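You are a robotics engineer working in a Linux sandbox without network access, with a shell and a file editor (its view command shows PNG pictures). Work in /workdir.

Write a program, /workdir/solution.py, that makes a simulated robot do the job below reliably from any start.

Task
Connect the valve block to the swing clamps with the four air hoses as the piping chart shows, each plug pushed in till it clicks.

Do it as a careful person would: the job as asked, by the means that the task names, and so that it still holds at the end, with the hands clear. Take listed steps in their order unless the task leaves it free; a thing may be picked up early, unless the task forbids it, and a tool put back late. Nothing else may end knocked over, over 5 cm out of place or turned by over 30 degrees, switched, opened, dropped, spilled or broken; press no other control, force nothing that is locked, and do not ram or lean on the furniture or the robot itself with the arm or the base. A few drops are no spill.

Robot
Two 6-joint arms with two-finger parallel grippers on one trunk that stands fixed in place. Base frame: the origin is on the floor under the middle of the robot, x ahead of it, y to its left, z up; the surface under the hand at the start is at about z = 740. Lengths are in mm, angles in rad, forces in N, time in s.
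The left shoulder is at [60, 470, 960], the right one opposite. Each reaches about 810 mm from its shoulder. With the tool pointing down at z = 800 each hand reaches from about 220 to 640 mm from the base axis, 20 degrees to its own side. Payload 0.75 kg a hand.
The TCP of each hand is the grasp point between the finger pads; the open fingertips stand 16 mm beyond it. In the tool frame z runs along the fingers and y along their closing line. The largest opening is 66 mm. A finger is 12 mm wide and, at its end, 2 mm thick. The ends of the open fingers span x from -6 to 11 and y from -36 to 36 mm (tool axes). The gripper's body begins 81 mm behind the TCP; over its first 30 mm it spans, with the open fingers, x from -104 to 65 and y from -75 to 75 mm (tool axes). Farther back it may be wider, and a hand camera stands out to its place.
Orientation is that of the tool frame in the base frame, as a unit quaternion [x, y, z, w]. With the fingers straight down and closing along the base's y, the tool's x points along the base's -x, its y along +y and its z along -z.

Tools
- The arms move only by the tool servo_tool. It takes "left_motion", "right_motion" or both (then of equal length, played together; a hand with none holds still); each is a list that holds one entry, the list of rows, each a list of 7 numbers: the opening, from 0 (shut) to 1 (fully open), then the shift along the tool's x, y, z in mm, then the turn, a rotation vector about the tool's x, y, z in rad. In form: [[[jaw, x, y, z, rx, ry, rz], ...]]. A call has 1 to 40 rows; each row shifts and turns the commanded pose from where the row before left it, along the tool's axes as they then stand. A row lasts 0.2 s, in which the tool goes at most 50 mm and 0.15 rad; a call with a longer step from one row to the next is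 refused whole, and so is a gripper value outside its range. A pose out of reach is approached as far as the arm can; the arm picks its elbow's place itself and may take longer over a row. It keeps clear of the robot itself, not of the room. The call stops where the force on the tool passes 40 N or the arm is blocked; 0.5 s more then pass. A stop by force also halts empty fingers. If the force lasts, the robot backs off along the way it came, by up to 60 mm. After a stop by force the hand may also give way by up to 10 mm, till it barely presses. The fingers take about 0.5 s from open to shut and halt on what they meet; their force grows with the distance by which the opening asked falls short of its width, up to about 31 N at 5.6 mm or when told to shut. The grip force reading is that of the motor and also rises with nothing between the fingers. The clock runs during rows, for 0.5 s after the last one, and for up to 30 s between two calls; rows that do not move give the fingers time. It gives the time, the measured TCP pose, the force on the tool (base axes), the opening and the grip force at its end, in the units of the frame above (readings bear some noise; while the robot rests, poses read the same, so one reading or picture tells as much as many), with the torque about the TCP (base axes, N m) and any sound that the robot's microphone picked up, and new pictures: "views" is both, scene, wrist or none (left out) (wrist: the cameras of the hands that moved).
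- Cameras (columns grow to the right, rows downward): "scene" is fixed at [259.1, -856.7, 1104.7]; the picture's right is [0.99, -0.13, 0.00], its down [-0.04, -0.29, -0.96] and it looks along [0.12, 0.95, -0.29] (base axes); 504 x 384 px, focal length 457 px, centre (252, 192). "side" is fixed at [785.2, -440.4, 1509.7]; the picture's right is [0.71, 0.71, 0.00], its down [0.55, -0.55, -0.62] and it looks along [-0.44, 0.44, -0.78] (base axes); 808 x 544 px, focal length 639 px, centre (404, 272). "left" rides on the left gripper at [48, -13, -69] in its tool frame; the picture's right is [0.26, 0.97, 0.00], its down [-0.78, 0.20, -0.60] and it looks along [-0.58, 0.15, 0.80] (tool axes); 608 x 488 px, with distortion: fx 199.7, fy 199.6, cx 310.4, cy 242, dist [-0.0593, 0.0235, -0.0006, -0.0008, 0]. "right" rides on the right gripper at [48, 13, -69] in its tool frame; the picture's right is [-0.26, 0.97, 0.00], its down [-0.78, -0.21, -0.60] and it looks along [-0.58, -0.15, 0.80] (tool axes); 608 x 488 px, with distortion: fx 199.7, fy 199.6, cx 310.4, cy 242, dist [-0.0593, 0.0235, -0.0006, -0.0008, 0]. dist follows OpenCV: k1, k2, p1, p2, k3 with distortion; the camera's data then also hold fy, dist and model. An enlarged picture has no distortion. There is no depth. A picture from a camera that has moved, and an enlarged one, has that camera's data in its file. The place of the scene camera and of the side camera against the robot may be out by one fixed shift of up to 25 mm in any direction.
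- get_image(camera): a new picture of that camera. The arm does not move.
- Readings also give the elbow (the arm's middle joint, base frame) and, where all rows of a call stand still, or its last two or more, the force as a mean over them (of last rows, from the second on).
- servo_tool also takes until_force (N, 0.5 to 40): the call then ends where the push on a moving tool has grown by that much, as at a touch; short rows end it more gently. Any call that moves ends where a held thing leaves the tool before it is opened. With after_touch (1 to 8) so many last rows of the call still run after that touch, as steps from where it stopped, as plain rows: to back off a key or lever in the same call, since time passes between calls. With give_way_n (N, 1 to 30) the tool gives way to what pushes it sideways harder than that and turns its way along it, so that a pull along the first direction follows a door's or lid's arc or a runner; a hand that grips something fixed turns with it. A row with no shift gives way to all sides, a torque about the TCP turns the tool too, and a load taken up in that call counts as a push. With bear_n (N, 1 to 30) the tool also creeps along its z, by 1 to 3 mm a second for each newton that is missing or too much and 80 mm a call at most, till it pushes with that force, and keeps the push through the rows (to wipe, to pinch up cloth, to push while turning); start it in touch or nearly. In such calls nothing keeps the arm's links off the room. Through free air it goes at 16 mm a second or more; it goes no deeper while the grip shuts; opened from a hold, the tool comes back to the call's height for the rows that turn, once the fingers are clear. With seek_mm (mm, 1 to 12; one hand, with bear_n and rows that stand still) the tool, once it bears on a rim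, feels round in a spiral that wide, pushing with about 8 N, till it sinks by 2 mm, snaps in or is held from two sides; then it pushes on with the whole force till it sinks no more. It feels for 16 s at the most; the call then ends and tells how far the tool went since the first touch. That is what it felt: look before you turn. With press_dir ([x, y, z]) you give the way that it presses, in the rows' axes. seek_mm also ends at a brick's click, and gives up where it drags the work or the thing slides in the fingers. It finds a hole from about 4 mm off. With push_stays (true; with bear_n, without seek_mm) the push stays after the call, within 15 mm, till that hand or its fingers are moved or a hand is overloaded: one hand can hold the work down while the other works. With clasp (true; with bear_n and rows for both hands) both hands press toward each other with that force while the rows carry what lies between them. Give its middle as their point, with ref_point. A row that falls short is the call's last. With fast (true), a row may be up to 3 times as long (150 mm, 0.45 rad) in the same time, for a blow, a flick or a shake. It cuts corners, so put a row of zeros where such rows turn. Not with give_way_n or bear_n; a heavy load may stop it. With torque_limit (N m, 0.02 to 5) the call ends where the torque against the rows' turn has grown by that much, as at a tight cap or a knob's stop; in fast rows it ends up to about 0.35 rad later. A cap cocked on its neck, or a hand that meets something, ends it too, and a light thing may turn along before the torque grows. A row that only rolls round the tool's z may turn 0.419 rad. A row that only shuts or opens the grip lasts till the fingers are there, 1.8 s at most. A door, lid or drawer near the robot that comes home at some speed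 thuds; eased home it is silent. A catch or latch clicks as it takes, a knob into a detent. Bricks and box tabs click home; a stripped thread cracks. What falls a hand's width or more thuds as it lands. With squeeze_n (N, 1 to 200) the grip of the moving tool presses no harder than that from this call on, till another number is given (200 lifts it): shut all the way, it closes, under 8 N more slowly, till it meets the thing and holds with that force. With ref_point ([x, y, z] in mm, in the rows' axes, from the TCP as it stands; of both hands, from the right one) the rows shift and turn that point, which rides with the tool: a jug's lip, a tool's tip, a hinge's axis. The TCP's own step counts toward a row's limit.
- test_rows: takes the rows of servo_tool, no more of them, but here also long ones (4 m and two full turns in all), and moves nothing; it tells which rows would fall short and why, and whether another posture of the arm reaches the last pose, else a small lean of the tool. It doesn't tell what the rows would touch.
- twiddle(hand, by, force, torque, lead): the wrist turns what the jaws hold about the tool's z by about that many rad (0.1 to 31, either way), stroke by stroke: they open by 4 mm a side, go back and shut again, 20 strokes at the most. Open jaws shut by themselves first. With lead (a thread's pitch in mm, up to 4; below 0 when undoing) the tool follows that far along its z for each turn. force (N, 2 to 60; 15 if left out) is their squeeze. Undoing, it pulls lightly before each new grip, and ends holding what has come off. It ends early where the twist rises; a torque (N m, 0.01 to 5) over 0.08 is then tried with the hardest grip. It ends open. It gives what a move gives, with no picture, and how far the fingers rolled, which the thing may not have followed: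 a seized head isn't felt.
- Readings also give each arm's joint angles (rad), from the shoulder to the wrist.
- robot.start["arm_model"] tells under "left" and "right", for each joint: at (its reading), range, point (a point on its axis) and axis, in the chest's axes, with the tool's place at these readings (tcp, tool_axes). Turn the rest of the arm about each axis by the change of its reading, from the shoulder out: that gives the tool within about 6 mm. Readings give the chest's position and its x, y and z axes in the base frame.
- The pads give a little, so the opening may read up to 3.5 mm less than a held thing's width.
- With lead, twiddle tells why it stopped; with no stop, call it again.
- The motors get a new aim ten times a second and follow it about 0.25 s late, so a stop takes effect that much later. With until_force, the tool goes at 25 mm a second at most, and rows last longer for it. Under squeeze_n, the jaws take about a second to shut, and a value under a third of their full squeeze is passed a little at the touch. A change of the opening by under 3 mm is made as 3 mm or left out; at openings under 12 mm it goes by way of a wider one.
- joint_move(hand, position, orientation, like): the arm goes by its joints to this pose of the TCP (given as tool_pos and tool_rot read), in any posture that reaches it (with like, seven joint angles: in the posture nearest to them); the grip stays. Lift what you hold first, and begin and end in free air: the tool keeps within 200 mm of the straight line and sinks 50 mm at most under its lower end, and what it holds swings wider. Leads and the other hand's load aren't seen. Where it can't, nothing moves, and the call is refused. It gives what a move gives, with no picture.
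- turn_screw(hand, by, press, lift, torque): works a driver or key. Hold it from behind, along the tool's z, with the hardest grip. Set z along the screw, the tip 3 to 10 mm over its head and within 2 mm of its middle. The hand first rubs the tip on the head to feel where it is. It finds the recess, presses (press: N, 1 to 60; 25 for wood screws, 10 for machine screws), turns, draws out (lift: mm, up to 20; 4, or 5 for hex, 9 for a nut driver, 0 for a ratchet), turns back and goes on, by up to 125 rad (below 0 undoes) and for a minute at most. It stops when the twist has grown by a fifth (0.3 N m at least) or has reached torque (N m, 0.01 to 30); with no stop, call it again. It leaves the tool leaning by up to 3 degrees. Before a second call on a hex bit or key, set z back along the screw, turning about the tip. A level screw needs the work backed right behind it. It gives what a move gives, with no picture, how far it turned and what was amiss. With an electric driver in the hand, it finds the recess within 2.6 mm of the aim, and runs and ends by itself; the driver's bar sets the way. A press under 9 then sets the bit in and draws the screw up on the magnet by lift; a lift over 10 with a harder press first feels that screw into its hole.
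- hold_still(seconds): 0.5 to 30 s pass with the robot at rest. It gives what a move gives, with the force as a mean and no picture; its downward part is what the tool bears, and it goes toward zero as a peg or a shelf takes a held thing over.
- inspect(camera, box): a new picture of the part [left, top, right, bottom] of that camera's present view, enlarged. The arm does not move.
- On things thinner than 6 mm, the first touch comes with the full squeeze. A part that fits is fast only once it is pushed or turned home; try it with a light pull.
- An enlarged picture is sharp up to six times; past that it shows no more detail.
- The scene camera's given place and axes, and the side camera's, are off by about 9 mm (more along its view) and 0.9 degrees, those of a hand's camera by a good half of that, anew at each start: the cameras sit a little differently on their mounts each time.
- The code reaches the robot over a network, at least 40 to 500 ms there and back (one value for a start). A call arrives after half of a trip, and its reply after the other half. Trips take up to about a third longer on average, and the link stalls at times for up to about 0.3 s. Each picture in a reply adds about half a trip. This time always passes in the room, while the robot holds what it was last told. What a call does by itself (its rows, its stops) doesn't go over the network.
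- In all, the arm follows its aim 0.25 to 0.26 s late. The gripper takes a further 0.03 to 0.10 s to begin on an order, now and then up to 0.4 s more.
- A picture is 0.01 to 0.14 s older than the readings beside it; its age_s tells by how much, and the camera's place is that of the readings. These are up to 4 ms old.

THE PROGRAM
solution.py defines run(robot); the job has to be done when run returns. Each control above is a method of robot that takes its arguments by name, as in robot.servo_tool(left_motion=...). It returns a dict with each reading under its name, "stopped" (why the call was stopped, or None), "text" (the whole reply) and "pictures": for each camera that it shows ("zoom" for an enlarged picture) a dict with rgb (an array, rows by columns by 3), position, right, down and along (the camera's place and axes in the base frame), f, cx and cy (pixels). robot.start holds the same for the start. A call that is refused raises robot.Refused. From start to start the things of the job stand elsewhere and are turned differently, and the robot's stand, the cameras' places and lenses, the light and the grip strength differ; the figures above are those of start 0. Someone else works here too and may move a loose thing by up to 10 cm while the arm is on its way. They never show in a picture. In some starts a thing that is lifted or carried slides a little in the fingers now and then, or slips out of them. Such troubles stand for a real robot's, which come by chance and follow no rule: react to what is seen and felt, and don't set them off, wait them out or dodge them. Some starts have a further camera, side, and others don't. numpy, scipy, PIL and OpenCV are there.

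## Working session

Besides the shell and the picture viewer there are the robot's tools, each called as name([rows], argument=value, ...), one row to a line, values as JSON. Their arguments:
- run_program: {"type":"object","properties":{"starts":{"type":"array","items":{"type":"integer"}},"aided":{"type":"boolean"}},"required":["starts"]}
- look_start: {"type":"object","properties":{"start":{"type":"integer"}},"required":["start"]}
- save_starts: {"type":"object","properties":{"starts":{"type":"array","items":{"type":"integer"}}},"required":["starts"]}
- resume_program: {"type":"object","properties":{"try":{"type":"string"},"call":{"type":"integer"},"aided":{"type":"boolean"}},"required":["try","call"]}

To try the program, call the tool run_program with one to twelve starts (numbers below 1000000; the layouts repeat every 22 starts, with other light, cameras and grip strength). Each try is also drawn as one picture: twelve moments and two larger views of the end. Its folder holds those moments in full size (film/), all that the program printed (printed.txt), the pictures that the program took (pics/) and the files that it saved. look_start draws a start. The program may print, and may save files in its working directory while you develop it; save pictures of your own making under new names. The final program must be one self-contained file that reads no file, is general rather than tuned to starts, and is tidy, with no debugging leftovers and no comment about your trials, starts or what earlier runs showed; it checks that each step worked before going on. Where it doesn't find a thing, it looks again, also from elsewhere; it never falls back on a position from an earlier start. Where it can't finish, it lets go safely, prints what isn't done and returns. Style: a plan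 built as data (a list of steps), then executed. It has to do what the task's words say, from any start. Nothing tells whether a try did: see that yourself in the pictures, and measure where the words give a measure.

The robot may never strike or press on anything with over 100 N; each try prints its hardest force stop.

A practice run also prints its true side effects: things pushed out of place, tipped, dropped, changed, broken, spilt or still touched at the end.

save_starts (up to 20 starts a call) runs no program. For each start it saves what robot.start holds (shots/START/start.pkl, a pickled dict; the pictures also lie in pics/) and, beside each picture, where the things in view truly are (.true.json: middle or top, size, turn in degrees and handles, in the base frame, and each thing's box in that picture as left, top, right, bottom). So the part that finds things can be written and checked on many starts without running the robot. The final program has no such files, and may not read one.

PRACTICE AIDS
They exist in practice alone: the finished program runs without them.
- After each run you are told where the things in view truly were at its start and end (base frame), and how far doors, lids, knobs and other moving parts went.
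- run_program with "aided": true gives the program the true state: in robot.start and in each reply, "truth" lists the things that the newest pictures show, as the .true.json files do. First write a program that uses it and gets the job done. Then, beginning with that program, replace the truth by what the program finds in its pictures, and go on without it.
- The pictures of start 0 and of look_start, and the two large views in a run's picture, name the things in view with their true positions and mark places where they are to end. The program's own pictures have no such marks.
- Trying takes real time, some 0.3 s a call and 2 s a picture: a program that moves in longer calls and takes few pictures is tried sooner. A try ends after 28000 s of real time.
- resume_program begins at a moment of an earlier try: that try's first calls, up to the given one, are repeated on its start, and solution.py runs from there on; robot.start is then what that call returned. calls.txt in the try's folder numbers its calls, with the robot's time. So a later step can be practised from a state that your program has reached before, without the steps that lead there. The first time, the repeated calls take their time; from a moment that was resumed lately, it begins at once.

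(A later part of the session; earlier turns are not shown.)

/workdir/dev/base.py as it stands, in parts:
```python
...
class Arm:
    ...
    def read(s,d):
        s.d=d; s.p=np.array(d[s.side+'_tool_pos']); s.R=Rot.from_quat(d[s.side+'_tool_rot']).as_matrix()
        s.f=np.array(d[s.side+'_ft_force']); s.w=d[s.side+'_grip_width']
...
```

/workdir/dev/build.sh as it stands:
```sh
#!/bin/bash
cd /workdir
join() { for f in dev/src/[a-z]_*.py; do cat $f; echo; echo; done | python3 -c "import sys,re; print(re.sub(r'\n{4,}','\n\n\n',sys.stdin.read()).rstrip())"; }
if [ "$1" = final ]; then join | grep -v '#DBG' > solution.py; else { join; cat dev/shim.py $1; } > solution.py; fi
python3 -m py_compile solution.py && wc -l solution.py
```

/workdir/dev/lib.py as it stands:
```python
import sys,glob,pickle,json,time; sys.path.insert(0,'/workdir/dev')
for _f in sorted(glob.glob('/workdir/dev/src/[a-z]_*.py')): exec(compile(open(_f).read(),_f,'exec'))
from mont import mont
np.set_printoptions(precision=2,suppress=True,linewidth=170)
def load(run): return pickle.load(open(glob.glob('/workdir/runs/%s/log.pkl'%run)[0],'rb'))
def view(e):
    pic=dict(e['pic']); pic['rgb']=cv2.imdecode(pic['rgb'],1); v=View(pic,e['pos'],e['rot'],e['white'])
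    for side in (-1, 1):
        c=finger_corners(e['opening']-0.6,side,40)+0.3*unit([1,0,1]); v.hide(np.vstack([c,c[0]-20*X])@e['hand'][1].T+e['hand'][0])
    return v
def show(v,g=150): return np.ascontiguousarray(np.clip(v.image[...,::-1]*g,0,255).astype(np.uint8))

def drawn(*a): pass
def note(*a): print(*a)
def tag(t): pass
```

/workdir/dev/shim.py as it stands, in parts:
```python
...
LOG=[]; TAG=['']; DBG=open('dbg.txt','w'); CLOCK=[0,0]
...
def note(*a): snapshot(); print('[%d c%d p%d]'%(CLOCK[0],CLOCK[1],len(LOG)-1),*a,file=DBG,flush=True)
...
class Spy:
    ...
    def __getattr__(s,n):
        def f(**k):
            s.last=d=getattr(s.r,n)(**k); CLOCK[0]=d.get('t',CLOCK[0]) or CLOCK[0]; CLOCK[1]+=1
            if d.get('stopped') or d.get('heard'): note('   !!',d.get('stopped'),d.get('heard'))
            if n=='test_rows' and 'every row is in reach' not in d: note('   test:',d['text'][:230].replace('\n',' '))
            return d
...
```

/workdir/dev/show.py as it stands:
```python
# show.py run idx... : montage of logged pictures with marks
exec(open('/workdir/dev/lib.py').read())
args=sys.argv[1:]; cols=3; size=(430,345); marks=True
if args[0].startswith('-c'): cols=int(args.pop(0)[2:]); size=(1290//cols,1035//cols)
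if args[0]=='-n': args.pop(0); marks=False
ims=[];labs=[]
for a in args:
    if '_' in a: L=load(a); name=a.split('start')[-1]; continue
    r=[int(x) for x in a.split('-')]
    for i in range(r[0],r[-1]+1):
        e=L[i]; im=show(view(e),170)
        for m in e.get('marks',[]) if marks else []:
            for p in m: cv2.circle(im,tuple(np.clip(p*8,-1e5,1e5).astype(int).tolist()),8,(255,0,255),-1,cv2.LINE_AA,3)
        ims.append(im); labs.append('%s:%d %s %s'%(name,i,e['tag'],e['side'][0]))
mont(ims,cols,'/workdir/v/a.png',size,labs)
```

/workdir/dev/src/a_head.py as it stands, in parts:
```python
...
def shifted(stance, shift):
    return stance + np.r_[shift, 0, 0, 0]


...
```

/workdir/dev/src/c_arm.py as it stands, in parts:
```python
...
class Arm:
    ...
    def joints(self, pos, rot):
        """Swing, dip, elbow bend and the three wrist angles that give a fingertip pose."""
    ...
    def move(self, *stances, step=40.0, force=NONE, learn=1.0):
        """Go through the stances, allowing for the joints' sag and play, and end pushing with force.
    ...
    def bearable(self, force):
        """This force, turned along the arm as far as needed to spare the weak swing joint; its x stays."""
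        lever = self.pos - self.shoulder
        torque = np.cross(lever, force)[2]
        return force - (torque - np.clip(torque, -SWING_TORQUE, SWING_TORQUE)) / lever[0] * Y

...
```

```bash
cd /workdir && seg() { awk -v a=$2 -v b=$3 '{split($2,c,"c"); n=c[2]+0; if (n>=a && n<=b) print}' runs/$1/dbg.txt | cut -c1-170; }; seg 026_start6 303 322; seg 026_start6 352 367;  seg 026_start4 300 315; seg 026_start1 166 181
```

```text
[380 c303 p77] held [15.5  0.1  4.5] pitch 29.1 yaw 0.6 share 0.92 w 14.2
[380 c303 p77] bore [ 491.4 -143.1  783. ] [-0.7  1.1 -0.4] share 0.86
[380 c303 p77] tip [-22.1  -0.4   0.2]
[382 c304 p77]  steer [-8. -0. -0.] (0, 0, 0) [-7.6 -0.5  0.2]  True [-4.2, -3.5, 2.2]
[382 c305 p78] held [15.5  0.1  4.5] pitch 29.1 yaw 0.6 share 0.96 w 14.2
[382 c305 p78] bore [ 490.9 -142.9  783.7] [-0.5  0.2  0.8] share 0.87
[382 c305 p78] tip [-7.2 -0.7 -0.5]
[384 c306 p78]  steer [-6. -0. -0.] (0, 0, 0) [-6.4  1.  -0.4]  True [-5.4, -4.1, 1.7]
[384 c307 p79] held [15.5  0.1  4.5] pitch 29.1 yaw 0.5 share 0.92 w 14.2
[384 c307 p79] bore [ 490.7 -143.   783.7] [-0.2 -0.1 -0.1] share 0.89
[384 c307 p79] tip [-6.2  1.1 -0.3]
[385 c308 p79]  steer [-3.5  0.   0. ] (0, 0, 0) [-3.3  0.2  0.3]  True [-4.9, -4.1, 2.6]
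[386 c309 p79]  steer [-1  0  0] (0, 0, 0) [-1.   1.1 -0.4]  True [-5.2, -4.8, 1.7]
[388 c310 p79]  steer [2.5 0.  0. ] [3. 0. 0.] [3.3 0.3 0.3]  True [-6.4, -3.3, 2.4]
[391 c311 p79]  steer [5 0 0] [7. 0. 0.] [4.9 0.3 0.3]  True [-12.9, -4.4, -0.1]
[391 c311 p79] in 5 [4.9 0.3 0.3]
[392 c312 p79]  steer [5.9 0.3 0.3] (15, 0, 0) [9.5 0.6 1.1]  True [-19.6, -4.0, -1.2]
[392 c312 p79] push (15, 0, 0)
[394 c313 p79]  steer [10.5  0.6  1.1] (22, 0, -1) [10.6  1.3  1.1]  True [-27.1, -6.0, 0.9]
[394 c313 p79] push (22, 0, -1)
[395 c314 p79]  steer [11.6  1.3  1.1] (23, 0, 3) [11.5  1.4  1.7]  True [-30.8, -7.8, -5.1]
[395 c314 p79] push (23, 0, 3)
[396 c315 p79]  steer [12.5  1.4  1.7] (25, 0, -3) [12.9  1.4  1.6]  True [-31.2, -5.5, 3.2]
[396 c315 p79] push (25, 0, -3)
[397 c316 p79]  steer [13.9  1.4  1.6] (27, 0, 0) [23.3  1.4  6.5]  True [-24.5, -2.5, -4.1]
[397 c316 p79] push (27, 0, 0)
[400 c317 p79]  steer [23.3  1.4  6.5] [2. 0. 0.] [23.6  0.5  6.5]  True [-2.7, -2.2, 0.4]
[402 c318 p79]  steer [21.6  0.5  6.5] [-10.  -0.  -0.] [ 0.2 12.5 -0.5]  True [2.8, 2.9, -2.7]
[403 c319 p79]  steer [ 0.2 12.5 -0.5] (0, 0, 0) [-0.  10.6 -1.4]  True [1.0, 0.3, 2.0]
[406 c321 p80]  steer [-20.  -0.  -0.] (0, 0, 0) [-20.4  -1.2   0.3]  True [5.3, 4.4, -3.1]
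[406 c321 p80] SETBACK connect a clamp port the plug does not click home in port A
[439 c352 p89] held [14.6 -0.1  4.7] pitch 34.9 yaw 0.0 share 0.91 w 14.2
[439 c352 p89] bore [ 491.5 -143.1  784. ] [ 0.3 -0.3  0.3] share 0.89
[439 c352 p89] tip [-5.6  0.3  0. ]
[440 c353 p89]  steer [-3.5  0.   0. ] (0, 0, 0) [-3.1  0.3 -0.5]  True [-4.6, -4.1, 2.4]
[442 c354 p89]  steer [-1  0  0] (0, 0, 0) [-1.4 -1.5 -0.5]  True [-2.3, -0.5, 0.7]
[444 c355 p89]  steer [2.5 0.  0. ] [3. 0. 0.] [ 0.6 -2.2 -0.7]  True [-11.3, -7.0, 2.7]
[446 c356 p89]  steer [5 0 0] [7. 0. 0.] [ 4.6  0.8 -0. ]  True [-11.0, -2.9, 1.3]
[446 c356 p89] in 5 [ 4.6  0.8 -0. ]
[447 c357 p89]  steer [ 5.6  0.8 -0. ] (15, 0, 0) [8.2 1.  1. ]  True [-16.4, -3.8, -2.6]
[447 c357 p89] push (15, 0, 0)
[449 c358 p89]  steer [9.2 1.  1. ] (22, 0, -1) [10.   1.3  0.9]  True [-27.9, -6.5, -0.4]
[449 c358 p89] push (22, 0, -1)
[450 c359 p89]  steer [11.   1.3  0.9] (23, 0, 3) [10.7  1.3  1. ]  True [-28.5, -5.2, -3.1]
[450 c359 p89] push (23, 0, 3)
[451 c360 p89]  steer [11.7  1.3  1. ] (25, 0, -3) [11.2  1.2  1.1]  True [-30.9, -4.8, 3.3]
[451 c360 p89] push (25, 0, -3)
[452 c361 p89]  steer [12.2  1.2  1.1] (27, 0, 0) [11.7  1.9  1.1]  True [-31.3, -4.1, -0.4]
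[452 c361 p89] push (27, 0, 0)
[455 c362 p89]  steer [11.7  1.9  1.1] [2. 0. 0.] [11.7  0.3  1.4]  True [-2.7, -0.9, 3.8]
[457 c363 p89]  steer [9.7 0.3 1.4] [-10.  -0.  -0.] [-10.9  15.1  -2.8]  True [1.1, 2.3, -1.9]
[458 c364 p89]  steer [-10.9  15.1  -2.8] (0, 0, 0) [-11.7  14.7  -2.7]  True [-3.3, -5.4, 2.1]
[461 c366 p90]  steer [-20.  -0.  -0.] (0, 0, 0) [-20.6   0.   -0.2]  True [3.6, 5.7, -4.2]
[461 c366 p90] SETBACK connect a clamp port the plug does not click home in port A
[352 c300 p76] held [15.6  0.   4.9] pitch 30.0 yaw 0.6 share 0.89 w 14.4
[352 c300 p76] bore [ 490.6 -147.9  785.3] [-0.2 -0.4  1. ] share 0.89
[352 c300 p76] tip [-5.6 -0.2 -2.4]
[354 c301 p76]  steer [-3.5  0.   0. ] (0, 0, 0) [-3.1  0.1  0.8]  True [1.2, 0.9, -3.1]
[356 c302 p76]  steer [-1  0  0] (0, 0, 0) [-1.4  0.3  0.4]  True [-3.4, -2.7, 2.2]
[358 c303 p76]  steer [2.5 0.  0. ] [3. 0. 0.] [ 2.7 -0.1  0.3]  True [-6.8, -4.5, 1.1]
[360 c304 p76]  steer [5 0 0] [7. 0. 0.] [ 4.8 -0.  -0.2]  True [-11.8, -3.0, 0.2]
[360 c304 p76] in 5 [ 4.8 -0.  -0.2]
[361 c305 p76]  steer [ 5.8 -0.  -0.2] (15, 0, 0) [8.3 0.1 1.4]  True [-15.7, -2.7, -2.6]
[361 c305 p76] push (15, 0, 0)
[363 c306 p76]  steer [9.3 0.1 1.4] (22, 0, -1) [9.4 0.3 1.2]  True [-26.6, -6.6, -1.7]
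[363 c306 p76] push (22, 0, -1)
[364 c307 p76]  steer [10.4  0.3  1.2] (23, 0, 3) [9.9 0.5 1.6]  True [-28.8, -6.9, -4.9]
[364 c307 p76] push (23, 0, 3)
[365 c308 p76]  steer [10.9  0.5  1.6] (25, 0, -3) [10.5  0.4  1.5]  True [-29.2, -4.6, 2.6]
[365 c308 p76] push (25, 0, -3)
[366 c309 p76]  steer [11.5  0.4  1.5] (27, 0, 0) [11.4  0.7  1.4]  True [-34.8, -7.8, -2.4]
[366 c309 p76] push (27, 0, 0)
[369 c310 p76]  steer [11.4  0.7  1.4] [2. 0. 0.] [11.1  0.2  2.1]  True [-3.0, -0.5, 3.2]
[371 c311 p76]  steer [9.1 0.2 2.1] [-10.  -0.  -0.] [-12.1  14.   -2.8]  True [3.6, 3.5, -1.5]
[372 c312 p76]  steer [-12.1  14.   -2.8] (0, 0, 0) [-11.9  13.2  -2.4]  True [-3.5, -5.1, 2.0]
[374 c314 p77]  steer [-20.  -0.  -0.] (0, 0, 0) [-19.2  -0.3   1.2]  True [5.2, 6.0, -3.4]
[374 c314 p77] SETBACK connect a clamp port the plug does not click home in port A
[216 c166 p44] held [15.5  0.1  5. ] pitch 29.2 yaw -0.5 share 0.83 w 14.4
[216 c166 p44] bore [442.7  53.3 783. ] [ 0.1  0.1 -0.3] share 0.82
[216 c166 p44] tip [-4.4  0.5  0.6]
[219 c167 p44]  steer [-3.5  0.   0. ] (0, 0, 0) [-3.7 -0.3  0.6]  True [-1.7, 3.0, 1.4]
[220 c168 p44]  steer [-1  0  0] (0, 0, 0) [-1.8  0.9  0.5]  True [-4.1, 7.1, 1.1]
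[223 c169 p44]  steer [2.5 0.  0. ] [3. 0. 0.] [1.9 0.5 0.8]  True [-6.2, 3.6, 1.5]
[225 c170 p44]  steer [5 0 0] [7. 0. 0.] [4.9 0.5 0.7]  True [-12.4, 6.8, 1.8]
[225 c170 p44] in 5 [4.9 0.5 0.7]
[227 c171 p44]  steer [5.9 0.5 0.7] (15, 0, 0) [8.7 1.3 1.2]  True [-12.3, -3.6, 1.4]
[227 c171 p44] push (15, 0, 0)
[229 c172 p44]  steer [9.7 1.3 1.2] (22, 0, -1) [10.   1.7  1.1]  True [-25.4, 4.9, 1.6]
[229 c172 p44] push (22, 0, -1)
[230 c173 p44]  steer [11.   1.7  1.1] (23, 0, 3) [11.2  1.4  1.9]  True [-26.6, 8.4, -3.7]
[230 c173 p44] push (23, 0, 3)
[232 c174 p44]  steer [12.2  1.4  1.9] (25, 0, -3) [11.5  1.4  1.8]  True [-28.0, 9.2, 2.5]
[232 c174 p44] push (25, 0, -3)
[233 c175 p44]  steer [12.5  1.4  1.8] (27, 0, 0) [13.9  1.4  2.5]  True [-27.2, 10.1, -2.2]
[233 c175 p44] push (27, 0, 0)
[236 c176 p44]  steer [13.9  1.4  2.5] [2. 0. 0.] [14.5  0.4  2.1]  True [-0.5, -2.4, 1.8]
[239 c177 p44]  steer [12.5  0.4  2.1] [-10.  -0.  -0.] [-18.8 -20.2  -1.7]  True [2.4, -2.4, -1.5]
[240 c178 p44]  steer [-18.8 -20.2  -1.7] (0, 0, 0) [-18.2 -19.6  -1.3]  True [-1.3, 6.7, 2.7]
[243 c180 p45]  steer [-20.  -0.  -0.] (0, 0, 0) [-18.9   0.2  -0.4]  True [3.4, -9.2, -3.9]
[243 c180 p45] SETBACK connect a valve port the plug does not click home in port 3
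```

```bash
cd /workdir && python3 dev/show.py -c4 026_start6 79 80 89 90 026_start4 76 77 63 64 026_start1 44 45 026_start2 39 40 026_start3 31 32 129 130
```

```text
(no output)
```

View /workdir/v/a.png

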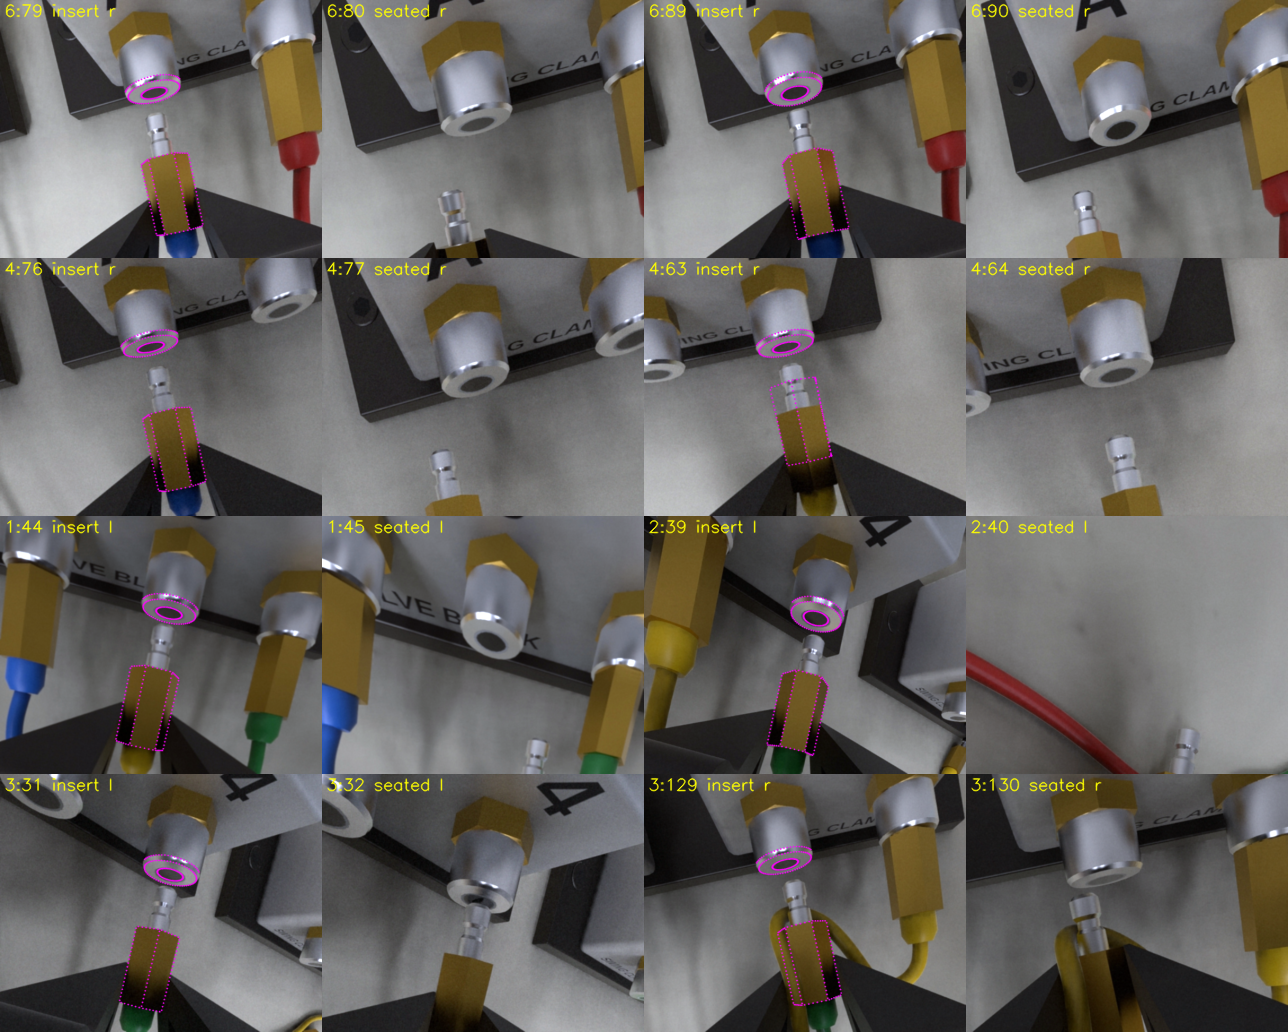

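```bash
cd /workdir && cat > dev/push.py <<'E'
import sys,re,glob,numpy as np
num=lambda s:[float(x) for x in re.findall(r'-?\d+\.?\d*',s)]
def pushes(pref):
  for d in sorted(glob.glob('/workdir/runs/%s*'%pref),key=lambda s:int(s.split('start')[-1])):
    L=open(d+'/dbg.txt').read().split('\n'); cur=None
    for i,l in enumerate(L):
        if '=====' in l: port=l.split('===== ')[1][0]
        if '] transfer' in l: side=l.split('transfer ')[1][0]; roll=num(l.split('[')[-1])[-1]
        if '] held' in l: held=l.split('pitch')[1].split('share')[0]; w=num(l.split(' w ')[1])[0]
        if '] in 5' in l: cur=dict(run=d.split('/')[-1],port=port,side=side,roll=roll,held=num(held),w=w,rows=[],call=int(re.search(r'c(\d+)',l)[1]),t5=num(l.split('in 5')[1]))
        if '] push' in l:
            p=L[i-1]; g=re.findall(r'[\[(](.*?)[\])]',p); cur['rows'].append((num(g[2]),num(g[3]),num(g[4]),'snap' in p))
            if '] push' not in L[i+2] and '] push' not in L[i+3]: yield cur
if __name__=='__main__':
  for pref in sys.argv[1:]:
    for c in pushes(pref):
        print(c['run'][2:].replace('_start','s'),c['port'],c['side'],'r%.0f'%c['roll'],'w%.0f'%c['w'],'|'.join('%.0f %.1f %.1f %.1f (%.0f %.0f %.0f)%s'%(r[0][0],*r[1],*r[2],'*'*r[3]) for r in c['rows']).replace(' 0.',' .').replace('-0.','-.'))
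E
python3 dev/push.py 026
```

```text
6s1 2 l r0 w12 15 9.0 1.1 -.3 (-17 3 1)|22 14.0 1.6 .2 (-24 0 0)*
6s1 4 l r0 w14 15 9.1 1.0 .8 (-17 6 -0)|22 15.2 1.6 1.5 (-24 9 -0)*
6s1 3 l r0 w14 15 8.7 1.3 1.2 (-12 -4 1)|22 10.0 1.7 1.1 (-25 5 2)|23 11.2 1.4 1.9 (-27 8 -4)|25 11.5 1.4 1.8 (-28 9 2)|27 13.9 1.4 2.5 (-27 10 -2)
6s1 3 l r0 w14 15 9.3 .8 .6 (-16 4 0)|22 15.0 .9 .3 (-26 8 0)*
6s1 1 l r0 w14 15 9.1 .5 .5 (-16 2 -1)|22 14.6 .9 .7 (-22 2 -0)*
6s1 C r r0 w12 15 8.8 -.1 1.1 (-14 -2 -1)|22 14.4 -.1 3.1 (-23 -0 -2)*
6s1 A r r0 w14 15 8.8 -.3 1.3 (-12 2 -4)|22 11.2 -.3 2.0 (-26 -5 1)|23 12.7 -.4 1.9 (-27 -4 -2)|25 17.3 -.4 2.0 (-27 -5 1)*
6s1 B r r0 w12 15 9.8 -.3 .5 (-19 -4 0)|22 13.2 -.5 1.6 (-22 1 0)|23 17.6 -.2 3.2 (-27 -3 -4)|25 22.4 -.3 3.2 (-27 -1 -1)*
6s1 D r r-10 w14 15 9.2 .3 .7 (-14 0 -1)|22 14.6 .3 1.5 (-21 -1 -2)*
6s2 3 l r-20 w14 15 9.9 1.3 .4 (-23 11 1)|22 16.1 1.6 1.0 (-30 17 2)*
6s2 4 l r-30 w14 15 9.5 1.7 .7 (-21 8 0)|22 10.5 1.2 1.0 (-26 12 1)|23 10.0 .9 .6 (-4 5 -3)|25 9.9 .9 .7 (-1 5 0)|27 9.8 1.0 .9 (-5 8 -2)
6s2 4 r r0 w13 15 9.3 .5 -.1 (-19 -4 -1)|22 11.0 .7 -.3 (-28 -7 1)|23 11.3 .5 -.3 (-33 -10 -3)|25 15.1 .5 -.4 (-24 1 1)*
6s2 2 l r-10 w14 15 9.5 .9 .4 (-22 8 1)|22 15.1 1.1 1.1 (-29 12 1)*
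6s2 1 l r0 w14 15 9.3 .7 .7 (-18 6 -0)|22 10.7 .7 .8 (-25 7 0)|23 12.7 .6 1.2 (-28 10 -6)|25 15.7 .3 .7 (-30 12 1)*
6s2 A r r0 w14 15 9.2 -.3 1.2 (-16 -0 -1)|22 10.5 -.4 1.6 (-27 -4 -2)|23 12.4 -.4 2.0 (-26 -2 -6)|25 15.2 -.0 2.1 (-27 -3 -2)*
6s2 B r r-10 w14 15 8.8 .1 1.2 (-15 0 -2)|22 10.4 -.0 1.1 (-28 -5 0)|23 10.9 .2 1.0 (-26 0 -2)|25 11.7 .4 1.1 (-30 -3 4)|27 15.4 .3 1.0 (-29 -2 -1)*
6s2 D r r-30 w14 15 8.9 1.0 .1 (-16 -4 -0)|22 10.1 1.0 -.0 (-23 -3 2)|23 14.2 1.6 .9 (-22 -1 -5)*
6s2 C r r-10 w14 15 9.6 -.0 .4 (-19 -2 -1)|22 14.7 .3 1.4 (-22 0 -0)*
6s3 4 l r-30 w12 15 8.5 -.4 .5 (-19 5 -1)|22 9.8 -1.0 .3 (-30 18 1)|23 10.4 .2 -.0 (-4 7 3)
6s3 4 r r0 w14 15 9.4 -.6 1.8 (-21 -7 1)|22 10.8 -.7 2.5 (-27 -7 0)|23 12.4 -.7 2.9 (-22 3 -5)|25 14.5 -.5 2.9 (-26 -4 3)|27 19.8 -.5 3.3 (-28 -6 -4)*
6s3 3 l r-20 w14 15 9.0 -.1 1.3 (-19 5 -1)|22 10.2 -.1 1.7 (-29 16 -0)|23 14.2 .2 2.3 (-31 18 -7)*
6s3 2 l r-10 w14 15 8.7 .5 1.5 (-20 4 -1)|22 14.8 .5 2.8 (-22 2 -0)*
6s3 1 l r0 w12 15 9.3 -.6 .6 (-21 8 0)|22 14.6 -.6 .8 (-28 11 -1)*
6s3 A r r0 w14 15 10.0 -.7 1.2 (-23 -5 2)|22 14.6 -1.0 2.0 (-25 -0 -0)*
6s3 D r r-30 w14 15 9.0 .6 1.0 (-19 -3 0)|22 14.2 .7 2.0 (-18 -2 -4)*
6s3 B r r-10 w14 15 9.6 -.1 1.3 (-16 0 -1)|22 14.6 -.5 1.7 (-23 -2 -2)*
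6s3 C r r-10 w14 15 8.4 .3 1.4 (-14 -1 -2)|22 11.0 -.1 2.6 (-28 -2 3)|23 13.7 .5 3.7 (-29 -4 -6)|25 16.7 .5 4.6 (-31 -4 2)|27 20.5 .6 5.8 (-32 0 -2)
6s3 C r r-10 w14 15 10.1 -.3 1.2 (-20 -2 2)|22 17.2 .7 3.7 (-19 1 -4)*
6s4 3 l r-10 w14 15 9.3 1.1 -.1 (-15 1 2)|22 16.5 1.6 2.3 (-24 6 -0)*
6s4 4 l r-20 w14 15 9.1 .8 1.2 (-22 7 0)|22 14.4 1.1 2.5 (-28 12 -2)*
6s4 2 l r0 w14 15 9.5 .2 .9 (-17 4 -1)|22 14.6 .4 1.1 (-27 7 -0)*
6s4 1 l r0 w14 15 10.1 .4 .1 (-20 6 2)|22 14.8 .5 .2 (-23 2 1)*
6s4 D r r-10 w13 15 9.3 1.7 3.4 (-23 -4 -0)|22 9.7 1.5 3.3 (-34 -5 3)|23 9.8 1.7 3.3 (-29 -1 1)|25 9.9 1.8 3.7 (-30 -1 5)|27 11.6 1.6 4.4 (-37 -5 2)
6s4 A r r0 w14 15 8.3 .1 1.4 (-16 -3 -3)|22 9.4 .3 1.2 (-27 -7 -2)|23 9.9 .5 1.6 (-29 -7 -5)|25 10.5 .4 1.5 (-29 -5 3)|27 11.4 .7 1.4 (-35 -8 -2)
6s4 A r r0 w14 15 8.4 .3 1.6 (-18 -0 1)|22 10.6 .6 2.0 (-26 -2 1)|23 13.6 .5 3.0 (-26 -4 -3)|25 16.3 .8 2.5 (-31 -5 4)|27 16.7 1.0 2.5 (-31 -2 0)
6s4 A r r0 w14 15 9.0 .6 1.4 (-18 -3 0)|22 9.8 .7 1.4 (-22 1 -1)|23 12.4 .8 2.5 (-28 -6 -3)|25 13.4 1.0 2.0 (-27 -3 2)|27 15.0 1.1 1.9 (-30 -2 -3)
6s4 D r r-10 w14 15 9.3 .5 1.0 (-18 -2 -2)|22 14.2 .8 2.6 (-19 -1 -5)*
6s4 C r r-10 w14 15 9.8 .8 1.2 (-20 -4 -0)|22 14.6 .8 2.0 (-24 -5 -2)*
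6s5 3 l r-20 w14 15 9.4 .7 .8 (-25 12 0)|22 15.8 1.8 3.2 (-28 11 -0)*
6s5 4 l r-20 w14 15 9.6 .5 1.0 (-22 7 1)|22 14.7 .5 2.0 (-31 13 -1)*
6s5 2 l r-10 w14 15 9.6 .3 1.0 (-21 4 0)|22 15.0 .6 2.4 (-27 6 -1)*
6s5 1 l r0 w14 15 8.7 .2 .6 (-16 2 -1)|22 11.1 -.2 .8 (-25 4 0)|23 15.2 -.5 1.1 (-32 10 -5)*
6s5 A r r0 w14 15 10.0 .7 1.0 (-21 -6 0)|22 14.8 .8 1.7 (-26 -4 -0)*
6s5 D r r-10 w14 15 9.8 .7 1.2 (-22 -3 -1)|22 14.7 1.3 2.2 (-26 -2 -1)*
6s5 B r r0 w14 15 9.6 .4 .0 (-19 -3 -1)|22 14.9 .8 1.1 (-28 -6 -1)*
6s5 C r r-10 w14 15 10.1 .5 1.1 (-19 -2 -1)|22 14.9 .7 1.6 (-30 -4 1)*
6s6 4 l r-20 w14 15 9.6 1.2 .6 (-14 0 -1)|22 14.7 1.5 1.3 (-26 10 -1)*
6s6 1 l r0 w14 15 9.0 .8 .5 (-17 4 -2)|22 14.5 .9 1.2 (-24 2 0)*
6s6 3 l r0 w14 15 10.0 .9 .0 (-14 -0 -0)|22 15.1 1.1 .0 (-26 10 0)*
6s6 2 l r0 w14 15 10.2 .6 .5 (-24 11 2)|22 15.0 .8 .7 (-25 4 -0)*
6s6 B r r0 w14 15 10.0 .3 1.3 (-22 -6 1)|22 16.4 .7 2.5 (-25 -2 -0)*
6s6 A r r0 w14 15 9.5 .6 1.1 (-20 -4 -1)|22 10.6 1.3 1.1 (-27 -6 1)|23 11.5 1.4 1.7 (-31 -8 -5)|25 12.9 1.4 1.6 (-31 -6 3)|27 23.3 1.4 6.5 (-24 -2 -4)
6s6 A r r0 w14 15 8.2 1.0 1.0 (-16 -4 -3)|22 10.0 1.3 .9 (-28 -6 -0)|23 10.7 1.3 1.0 (-28 -5 -3)|25 11.2 1.2 1.1 (-31 -5 3)|27 11.7 1.9 1.1 (-31 -4 -0)
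6s6 A r r0 w14 15 7.7 .7 1.5 (-15 -1 -2)|22 9.2 1.3 1.2 (-25 -4 -2)|23 9.8 1.5 1.3 (-30 -7 -3)|25 10.4 1.4 1.2 (-33 -7 3)|27 11.6 1.8 1.2 (-33 -6 1)
6s6 D r r-10 w14 15 9.3 .9 .2 (-16 -3 -1)|22 14.8 1.4 1.3 (-26 -4 -1)*
6s6 C r r-10 w14 15 9.8 1.4 1.1 (-21 -3 0)|22 14.9 1.4 2.2 (-25 -5 -1)*
```

```bash
cd /workdir && cat > dev/seg.sh <<'E'
#!/bin/bash
awk -v a=$2 -v b=$3 '{split($2,c,"c"); n=c[2]+0; if (n>=a && n<=b) print}' /workdir/runs/$1/dbg.txt | sed 's/np\.[a-z0-9]*//g; s/  */ /g' | cut -c1-${4:-200}
E
chmod +x dev/seg.sh; dev/seg.sh 026_start1 181 206; dev/seg.sh 026_start2 150 175;  dev/seg.sh 026_start2 220 238; dev/seg.sh 026_start4 228 248; dev/seg.sh 026_start4 520 545;  python3 dev/show.py -c4 026_start1 46-50 026_start2 41 53-56 026_start4 56-59 132 133
```

```text
[252 c188 p46] over [('1', array([331.3, 228.7]), 92, 0.98), ('3', array([337.3, 68.7]), 24, 0.97)]
[252 c188 p46] ===== 3 yellow
[252 c190 p46] transfer left 0.0 Grasp(heading=24, pitch=30, roll=0) Find(pos=array([337.3, 68.7, 747. ]), heading=24, colour='yellow', score=0.9707184) [430.2 54. 780.1 -0. 30. 0. ]
[259 c194 p47] pick 70.0 [336.8 64.2 747. ] 24 near [1.0] fit [336.3 65.1 749.2] 24 share 0.78 err [-1.6 9.1 -3.9 -0.5 -0. 0.4]
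[260 c196 p48] pick 28.0 [336.3 65.1 749.2] 24 near [1.0] fit [336.2 65.2 750.1] 25 share 0.77 err [-1.8 3.2 11.2 -0.1 -0.2 0.4]
[262 c198 p49] pick 10.0 [336.2 65.2 750.1] 25 near [1.0] fit [336.2 65.2 750. ] 25 share 0.79 err [-1.6 2.7 28.3 -0.3 -0.2 0.3]
[267 c200 p49] down [ 2.5 -11. 37.4 -0.5 -0.4 -3.5]
[273 c203 p50] spread [ 1.1 -10.3 37.8 -0.2 -0.8 -3. ]
[274 c204 p50] width 0.0 [ 1.9 -9.3 36.9 -0.3 -0.5 -2.9]
[276 c205 p50] SETBACK connect a valve port the fingers did not close on the plug alone
[212 c150 p39] steer [5 0 0] [7. 0. 0.] [7.8 1.4 0.6] True [-12.1, 10.2, 2.8]
[212 c150 p39] in 5 [7.8 1.4 0.6]
[214 c151 p39] steer [8.8 1.4 0.6] (15, 0, 0) [9.5 1.7 0.7] True [-21.3, 7.9, 0.4]
[214 c151 p39] push (15, 0, 0)
[216 c152 p39] steer [10.5 1.7 0.7] (22, 0, -1) [10.5 1.2 1. ] True [-25.7, 11.8, 0.8]
[216 c152 p39] push (22, 0, -1)
[218 c153 p39] steer [11.5 1.2 1. ] (23, 0, 3) [10. 0.9 0.6] True [-3.9, 4.7, -3.3]
[218 c153 p39] push (23, 0, 3)
[220 c154 p39] steer [11. 0.9 0.6] (25, 0, -3) [9.9 0.9 0.7] True [-1.0, 4.9, 0.1]
[220 c154 p39] push (25, 0, -3)
[221 c155 p39] steer [10.9 0.9 0.7] (27, 0, 0) [9.8 1. 0.9] True [-5.3, 8.0, -2.3]
[221 c155 p39] push (27, 0, 0)
[225 c156 p39] steer [9.8 1. 0.9] [2. 0. 0.] [-62.5 -37.1 -13.7] False [1.0, -0.1, 2.2]
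[228 c157 p39] steer [-64.5 -37.1 -13.7] [-10. -0. -0.] [-114.6 -57.5 -30.5] False [-2.1, 9.2, 3.1]
[229 c158 p39] steer [-114.6 -57.5 -30.5] (0, 0, 0) [-114.7 -57.6 -30.4] True [-2.0, 9.3, 4.3]
[238 c160 p40] steer [-20. -0. -0.] (0, 0, 0) [-20. -8. -13.5] True [1.8, -5.6, -4.0]
[238 c160 p40] SETBACK connect a valve port the plug does not click home in port 4
[249 c168 p41] over [('4', array([396.5, -98.4]), -16, 0.99), ('1', array([402.5, 181.6]), 88, 0.97), ('2', array([266.5, -0.4]), 92, 0.89)]
[249 c168 p41] ===== 4 green
[253 c170 p41] SETBACK connect a valve port the left arm was stopped on its way
[259 c175 p42] over [('1', array([402.5, 181.8]), 88, 0.98), ('4', array([396.5, -98.2]), -12, 0.94), ('2', array([266.5, -0.2]), 92, 0.84)]
[259 c175 p42] ===== 4 green
[324 c220 p52] over [('1', array([402.5, 181.1]), 84, 1.0), ('2', array([268.5, -0.9]), 88, 0.91)]
[324 c220 p52] ===== 2 blue
[324 c222 p52] transfer left 8.5 Grasp(heading=88, pitch=20, roll=-10) Find(pos=array([268.5, -0.9, 747. ]), heading=88, colour='blue', score=0.910265) [481.5 -6.5 780.5 -0. 20. -10. ]
[332 c226 p53] pick 70.0 [266. -4.4 747. ] 88 near [1.0] fit [266.3 -4. 746. ] 90 share 0.93 err [ 1.4 2.6 -0.7 -0. 0.4 0.1]
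[335 c228 p54] pick 28.0 [266.3 -4. 746. ] 90 near [0.99] fit [266.5 -4. 745.8] 90 share 0.83 err [ 0.4 -0.5 1.1 -0.2 -0.7 -0.1]
[337 c230 p55] pick 10.0 [266.5 -4. 745.8] 90 near [0.99] fit [266.5 -3.8 746.6] 89 share 0.76 err [ 1.4 -0.3 -1. 0.3 0. 0.1]
[340 c232 p55] down [-0.1 -0.6 7.6 0.5 0. 0.1]
[343 c235 p56] spread [-0.3 1. 7.8 0.6 0.4 0.1]
[346 c236 p56] !! stopped in row 3 (left hand): the held thing left the tool; the commanded pose is now the measured one None
[346 c236 p56] width 0.0 [-0.5 1. 9. 0.6 0.8 0. ]
[348 c237 p56] SETBACK connect a valve port the fingers did not close on the plug alone
[273 c229 p56] pick 70.0 [ 483.9 -321.1 747. ] -44 near [1.0] fit [ 483.9 -320. 746.5] -42 share 0.86 err [-3. -1.6 0.7 -0.2 -0.2 0.3]
[275 c231 p57] pick 28.0 [ 483.9 -320. 746.5] -42 near [0.99] fit [ 484. -320.3 747.5] -42 share 0.78 err [-0.6 0.5 -1. 0.3 0.2 -0.1]
[277 c233 p58] pick 10.0 [ 484. -320.3 747.5] -42 near [0.99] fit [ 484.2 -320. 747.4] -42 share 0.76 err [-0. 1.1 0.3 0.1 -0.1 -0.2]
[280 c235 p58] down [ 0.2 1. 4.1 -0.1 0.2 0.2]
[281 c237 p59] width 12.9 [ 0.7 -0.5 3.1 -0. 0.5 0.2]
[287 c240 p60] held [14.7 0.1 5.9] pitch 30.6 yaw 0.6 share 0.97 w 12.9
[287 c240 p60] bore [ 493. -299.4 784.2] [2.8 0.4 0.4] share 0.87
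[287 c240 p60] tip [-48.6 -2.3 -5.2]
[288 c241 p60] steer [-22. -0. -0.] (0, 0, 0) [-22.4 0.5 -0.7] True [-4.6, -2.0, 1.8]
[288 c242 p61] held [14.6 -0.1 6. ] pitch 31.2 yaw 0.5 share 0.97 w 12.9
[288 c242 p61] bore [ 492.5 -298.5 783.6] [-0.5 0.9 -0.6] share 0.88
[288 c242 p61] tip [-21.9 -0.1 -0.4]
[290 c243 p61] steer [-8. -0. -0.] (0, 0, 0) [-8.4 0.2 0.2] True [-4.9, -2.3, 2.4]
[290 c244 p62] held [14.7 0.2 5.8] pitch 30.7 yaw 0.7 share 0.68 w 12.9
[290 c244 p62] bore [ 492.3 -298.2 783.7] [-0.2 0.3 0.1] share 0.87
[290 c244 p62] tip [-8.2 -0.5 0.5]
[291 c245 p62] steer [-6. -0. -0.] (0, 0, 0) [-5.6 -0.1 0.5] True [-4.5, -2.1, 1.1]
[291 c246 p63] held [21.4 -0.2 11.7] pitch 28.1 yaw 0.9 share 0.50 w 12.9
[291 c246 p63] bore [ 492.1 -298.2 783.8] [-0.2 0. 0.1] share 0.87
[291 c246 p63] tip [ 3.4 0.2 -0.6]
[294 c247 p63] steer [-3.5 0. 0. ] (0, 0, 0) [-2.7 -0.9 1.4] True [0.0, 0.9, -4.5]
[296 c248 p63] steer [-1 0 0] (0, 0, 0) [-1.6 0.7 -0.7] True [-5.1, -2.4, 1.8]
[601 c521 p128] DONE C
[604 c525 p129] over [('A', array([ 384.4, -199.4]), -28, 0.97)]
[606 c528 p130] over [('A', array([ 384.4, -199.4]), -28, 0.97)]
[608 c531 p131] over [('A', array([ 384.4, -199.4]), -28, 0.97)]
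[611 c534 p132] over [('A', array([ 384.4, -199.4]), -28, 0.97)]
[611 c534 p132] ===== B red
[611 c534 p132] holds [(array([285.4, -18.9]), 0.48)]
[611 c536 p132] stage right 10.1 Grasp(heading=-150, pitch=0, roll=0) Find(pos=array([285.4, -18.9, 743. ]), heading=30, colour='red', score=0.48143765) [ 381.4 -92.8 741.5 -115. 0. 0. ]
[619 c540 p133] hose 70.0 [285.4 -18.9 743. ] []
[619 c540 p133] SETBACK connect a clamp port the red hose is no longer where it was
```

View /workdir/v/a.png

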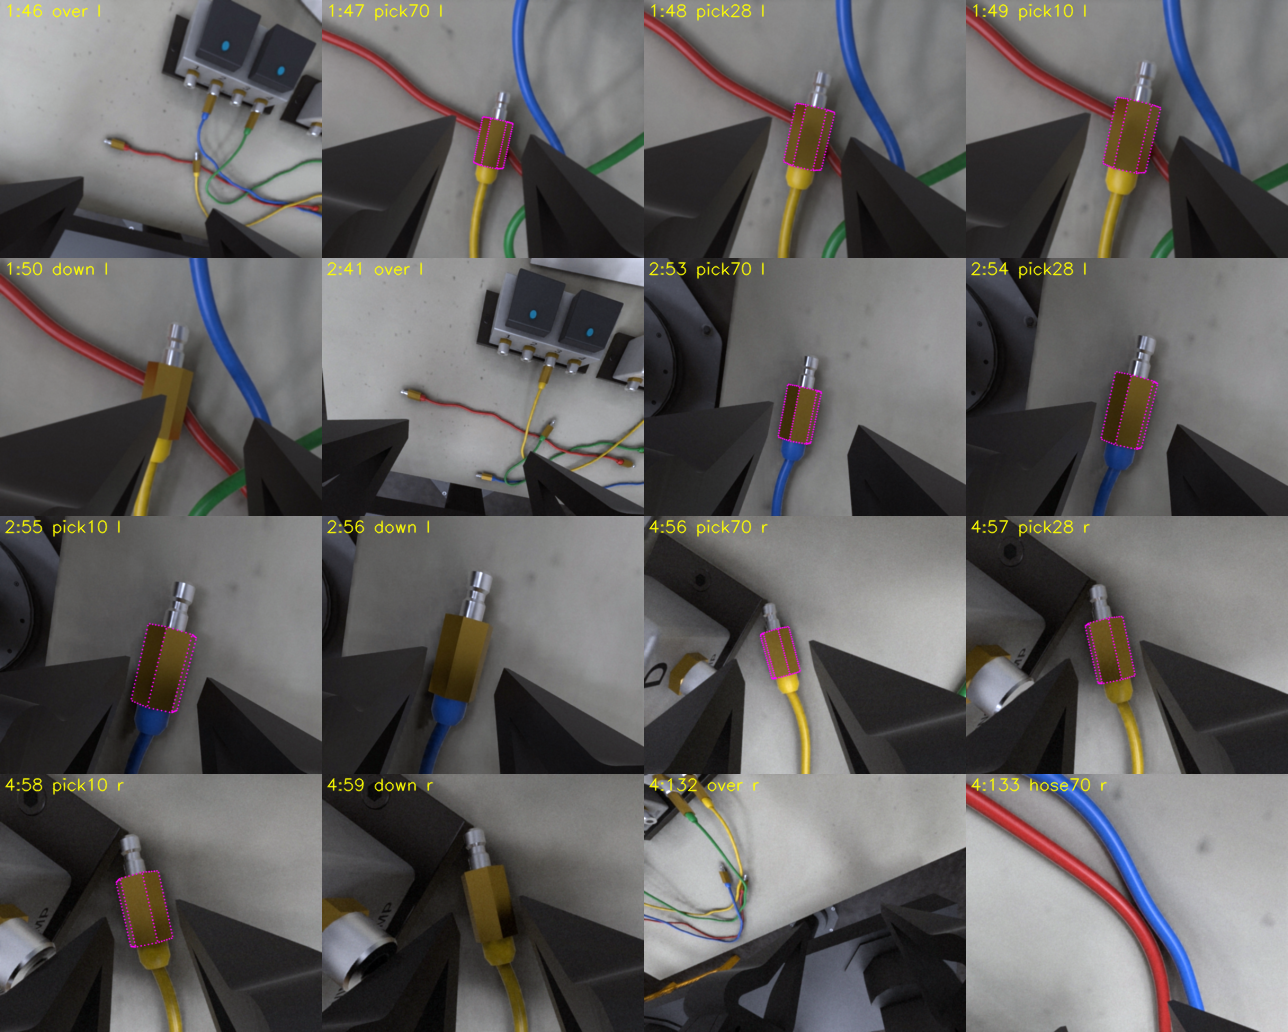

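```bash
cd /workdir && sed -n '150,158p;166,171p' runs/026_start2/calls.txt | cut -c1-400; sed -n '192,204p' runs/026_start1/calls.txt | cut -c1-300; ls runs/026_start1; grep -rhoa "short[^\"]\{0,200\}" runs/0[01]*/printed.txt | sort | uniq -c | sort -rn | head -8
```

```text
150 212.5 s servo_tool
151 214.9 s servo_tool
152 216.3 s servo_tool
153 218.4 s servo_tool
154 220.1 s servo_tool
155 221.7 s servo_tool
156 225.1 s servo_tool
157 228.6 s servo_tool
158 229.6 s servo_tool
166 247.2 s test_rows
167 249.6 s servo_tool
168 249.8 s inspect
169 250.5 s test_rows
170 253.5 s servo_tool
171 255.1 s servo_tool
192 257.8 s servo_tool
193 259.0 s servo_tool
194 259.2 s inspect
195 260.8 s servo_tool
196 261.0 s inspect
197 262.2 s servo_tool
198 262.4 s inspect
199 265.0 s servo_tool
200 267.3 s servo_tool
201 267.6 s inspect
202 269.3 s servo_tool
203 273.2 s servo_tool
204 274.8 s servo_tool
calls.txt
dbg.txt
film
film.png
log.pkl
pics
printed.txt
solution.py
states.pkl
```

```bash
cd /workdir && python3 - <<'E'
s=open('dev/shim.py').read()
s=s.replace("            if d.get('stopped')","            print('c%d'%CLOCK[1],n,d.get('text','').replace('\\n',' | '),file=REPLIES,flush=True)\n            if d.get('stopped')")
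s=s.replace("LOG=[];","REPLIES=open('replies.txt','w'); LOG=[];")
open('dev/shim.py','w').write(s)
E
cat > dev/x2.py <<'E'
RESUME=('026_start2',152)
def EXPERIMENT(job):
    arm=job.arms[0]
    for f in ((23,0,3),(25,0,-3),(2,0,0)):
        ok=arm.move(shifted(arm.stance,X),force=arm.bearable(np.array(f,float)),step=8,learn=0)
        note(ok,arm.stance,arm.command[0],arm.joints(*arm.command),arm.reading)
        print({k:v for k,v in arm.robot.last.items() if k not in('pictures',)})
E
dev/build.sh dev/x2.py
```

```text
1273 solution.py
```

resume_program(try="026_start2", call=152)

```text
start 2: the program crashed; ended at 223 s after 3 calls; force stops 0; side effects: air green hose a is still touched; air green hose a does not stay where it was left; picture: runs/027_start2/film.png
truly, at the start (base frame, mm): red air hose middle [387.0, -65.0, 744.0]; red hose plug middle [402.0, 180.0, 747.0], turned 78.0 degrees; red hose plug middle [367.0, -310.0, 747.0], turned -95.0 degrees; blue air hose middle [307.0, -239.0, 743.0]; blue hose plug middle [266.0, 2.0, 747.0], turned 34.0 degrees; blue hose plug middle [351.0, -481.0, 747.0], turned 59.0 degrees; yellow air hose middle [470.0, -25.0, 743.0]; yellow hose plug middle [468.0, 221.0, 747.0], turned 49.0 degrees; yellow hose plug middle [476.0, -270.0, 747.0], turned 135.0 degrees; green air hose middle [374.0, -224.0, 743.0]; green hose plug middle [314.0, 13.0, 747.0], turned -165.0 degrees; green hose plug middle [436.0, -460.0, 747.0], turned -152.0 degrees; piping chart middle [740.0, -178.0, 873.0], turned -85.0 degrees
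truly, at the end (base frame, mm): red air hose middle [384.0, -65.0, 745.0]; red hose plug middle [402.0, 180.0, 747.0], turned 140.0 degrees; red hose plug middle [367.0, -310.0, 747.0], turned 9.0 degrees; blue air hose middle [301.0, -240.0, 743.0]; blue hose plug middle [266.0, 3.0, 747.0], turned 28.0 degrees; blue hose plug middle [351.0, -481.0, 747.0], turned 26.0 degrees; yellow air hose middle [371.0, -151.0, 756.0]; yellow hose plug middle [485.0, -45.0, 785.0], turned -90.0 degrees; yellow hose plug middle [487.0, -302.0, 747.0], turned -118.0 degrees; green air hose middle [350.0, -151.0, 754.0]; green hose plug middle [417.0, -120.0, 776.0], turned -87.0 degrees; green hose plug middle [395.0, -338.0, 747.0], turned 179.0 degrees; piping chart middle [740.0, -178.0, 873.0], turned -85.0 degrees
54, -0.215, 1.361, -1.782], 'right_elbow': [31.0, -479.1, 1264.0], "left joints allow a turn about the tool's z of": [1.396, -4.538], 'chest position': [-0.3, -0.1, 960.0], 'chest axes': [[1.0, 0.0, 0.0001], [0.0, 1.0, -0.0001], [-0.0001, 0.0001, 1.0]]}
{'stopped': None, 'text': "t: 223.3\nleft_tool_pos: [398.1, -116.5, 783.3]\nleft_tool_rot: [0.935, 0.035, 0.242, 0.255]\nleft_ft_force: [-0.5, 2.6, 2.2]\nleft_moment: [-0.06, 0.01, 0.03]\nleft_grip_width: 14.3\nleft_grip_force: 27.4\nleft_joint angles: [1.112, 1.002, 0.0, 1.047, -0.522, 0.456, -1.559]\nleft_elbow: [186.1, 214.9, 1071.9]\nright_tool_pos: [329.2, -426.5, 1013.1]\nright_tool_rot: [0.872, -0.479, 0.085, 0.062]\nright_ft_force: [0.0, 0.4, 0.6]\nright_moment: [0.0, 0.01, 0.01]\nright_grip_width: 66.1\nright_grip_force: 0.2\nright_joint angles: [0.312, -0.295, 0.0, 2.054, -0.215, 1.361, -1.782]\nright_elbow: [31.0, -479.1, 1264.0]\nleft joints allow a turn about the tool's z of: [1.396, -4.538]\nchest position: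 [-0.2, -0.1, 960.0]\nchest axes: [[1.0, 0.0, 0.0], [0.0, 1.0, 0.0], [0.0, 0.0, 1.0]]", 't': 223.3, 'left_tool_pos': [398.1, -116.5, 783.3], 'left_tool_rot': [0.935, 0.035, 0.242, 0.255], 'left_ft_force': [-0.5, 2.6, 2.2], 'left_moment': [-0.06, 0.01, 0.03], 'left_grip_width': 14.3, 'left_grip_force': 27.4, 'left_joint angles': [1.112, 1.002, 0.0, 1.047, -0.522, 0.456, -1.559], 'left_elbow': [186.1, 214.9, 1071.9], 'right_tool_pos': [329.2, -426.5, 1013.1], 'right_tool_rot': [0.872, -0.479, 0.085, 0.062], 'right_ft_force': [0.0, 0.4, 0.6], 'right_moment': [0.0, 0.01, 0.01], 'right_grip_width': 66.1, 'right_grip_force': 0.2, 'right_joint angles': [0.312, -0.295, 0.0, 2.054, -0.215, 1.361, -1.782], 'right_elbow': [31.0, -479.1, 1264.0], "left joints allow a turn about the tool's z of": [1.396, -4.538], 'chest position': [-0.2, -0.1, 960.0], 'chest axes': [[1.0, 0.0, 0.0], [0.0, 1.0, 0.0], [0.0, 0.0, 1.0]]}
Traceback (most recent call last):
  File "solution.py", line 1266, in run
    pickle.dump(LOG,open('log.pkl','wb')); STATES['start']=dict(spy.start); pickle.dump(STATES,open('states.pkl','wb'))
                                                                            ~~~~~~~~~~~^^^^^^^^^^^^^^^^^^^^^^^^^^^^^^^^
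AttributeError: Can't get local object '_init2.<locals>.<lambda>'
```

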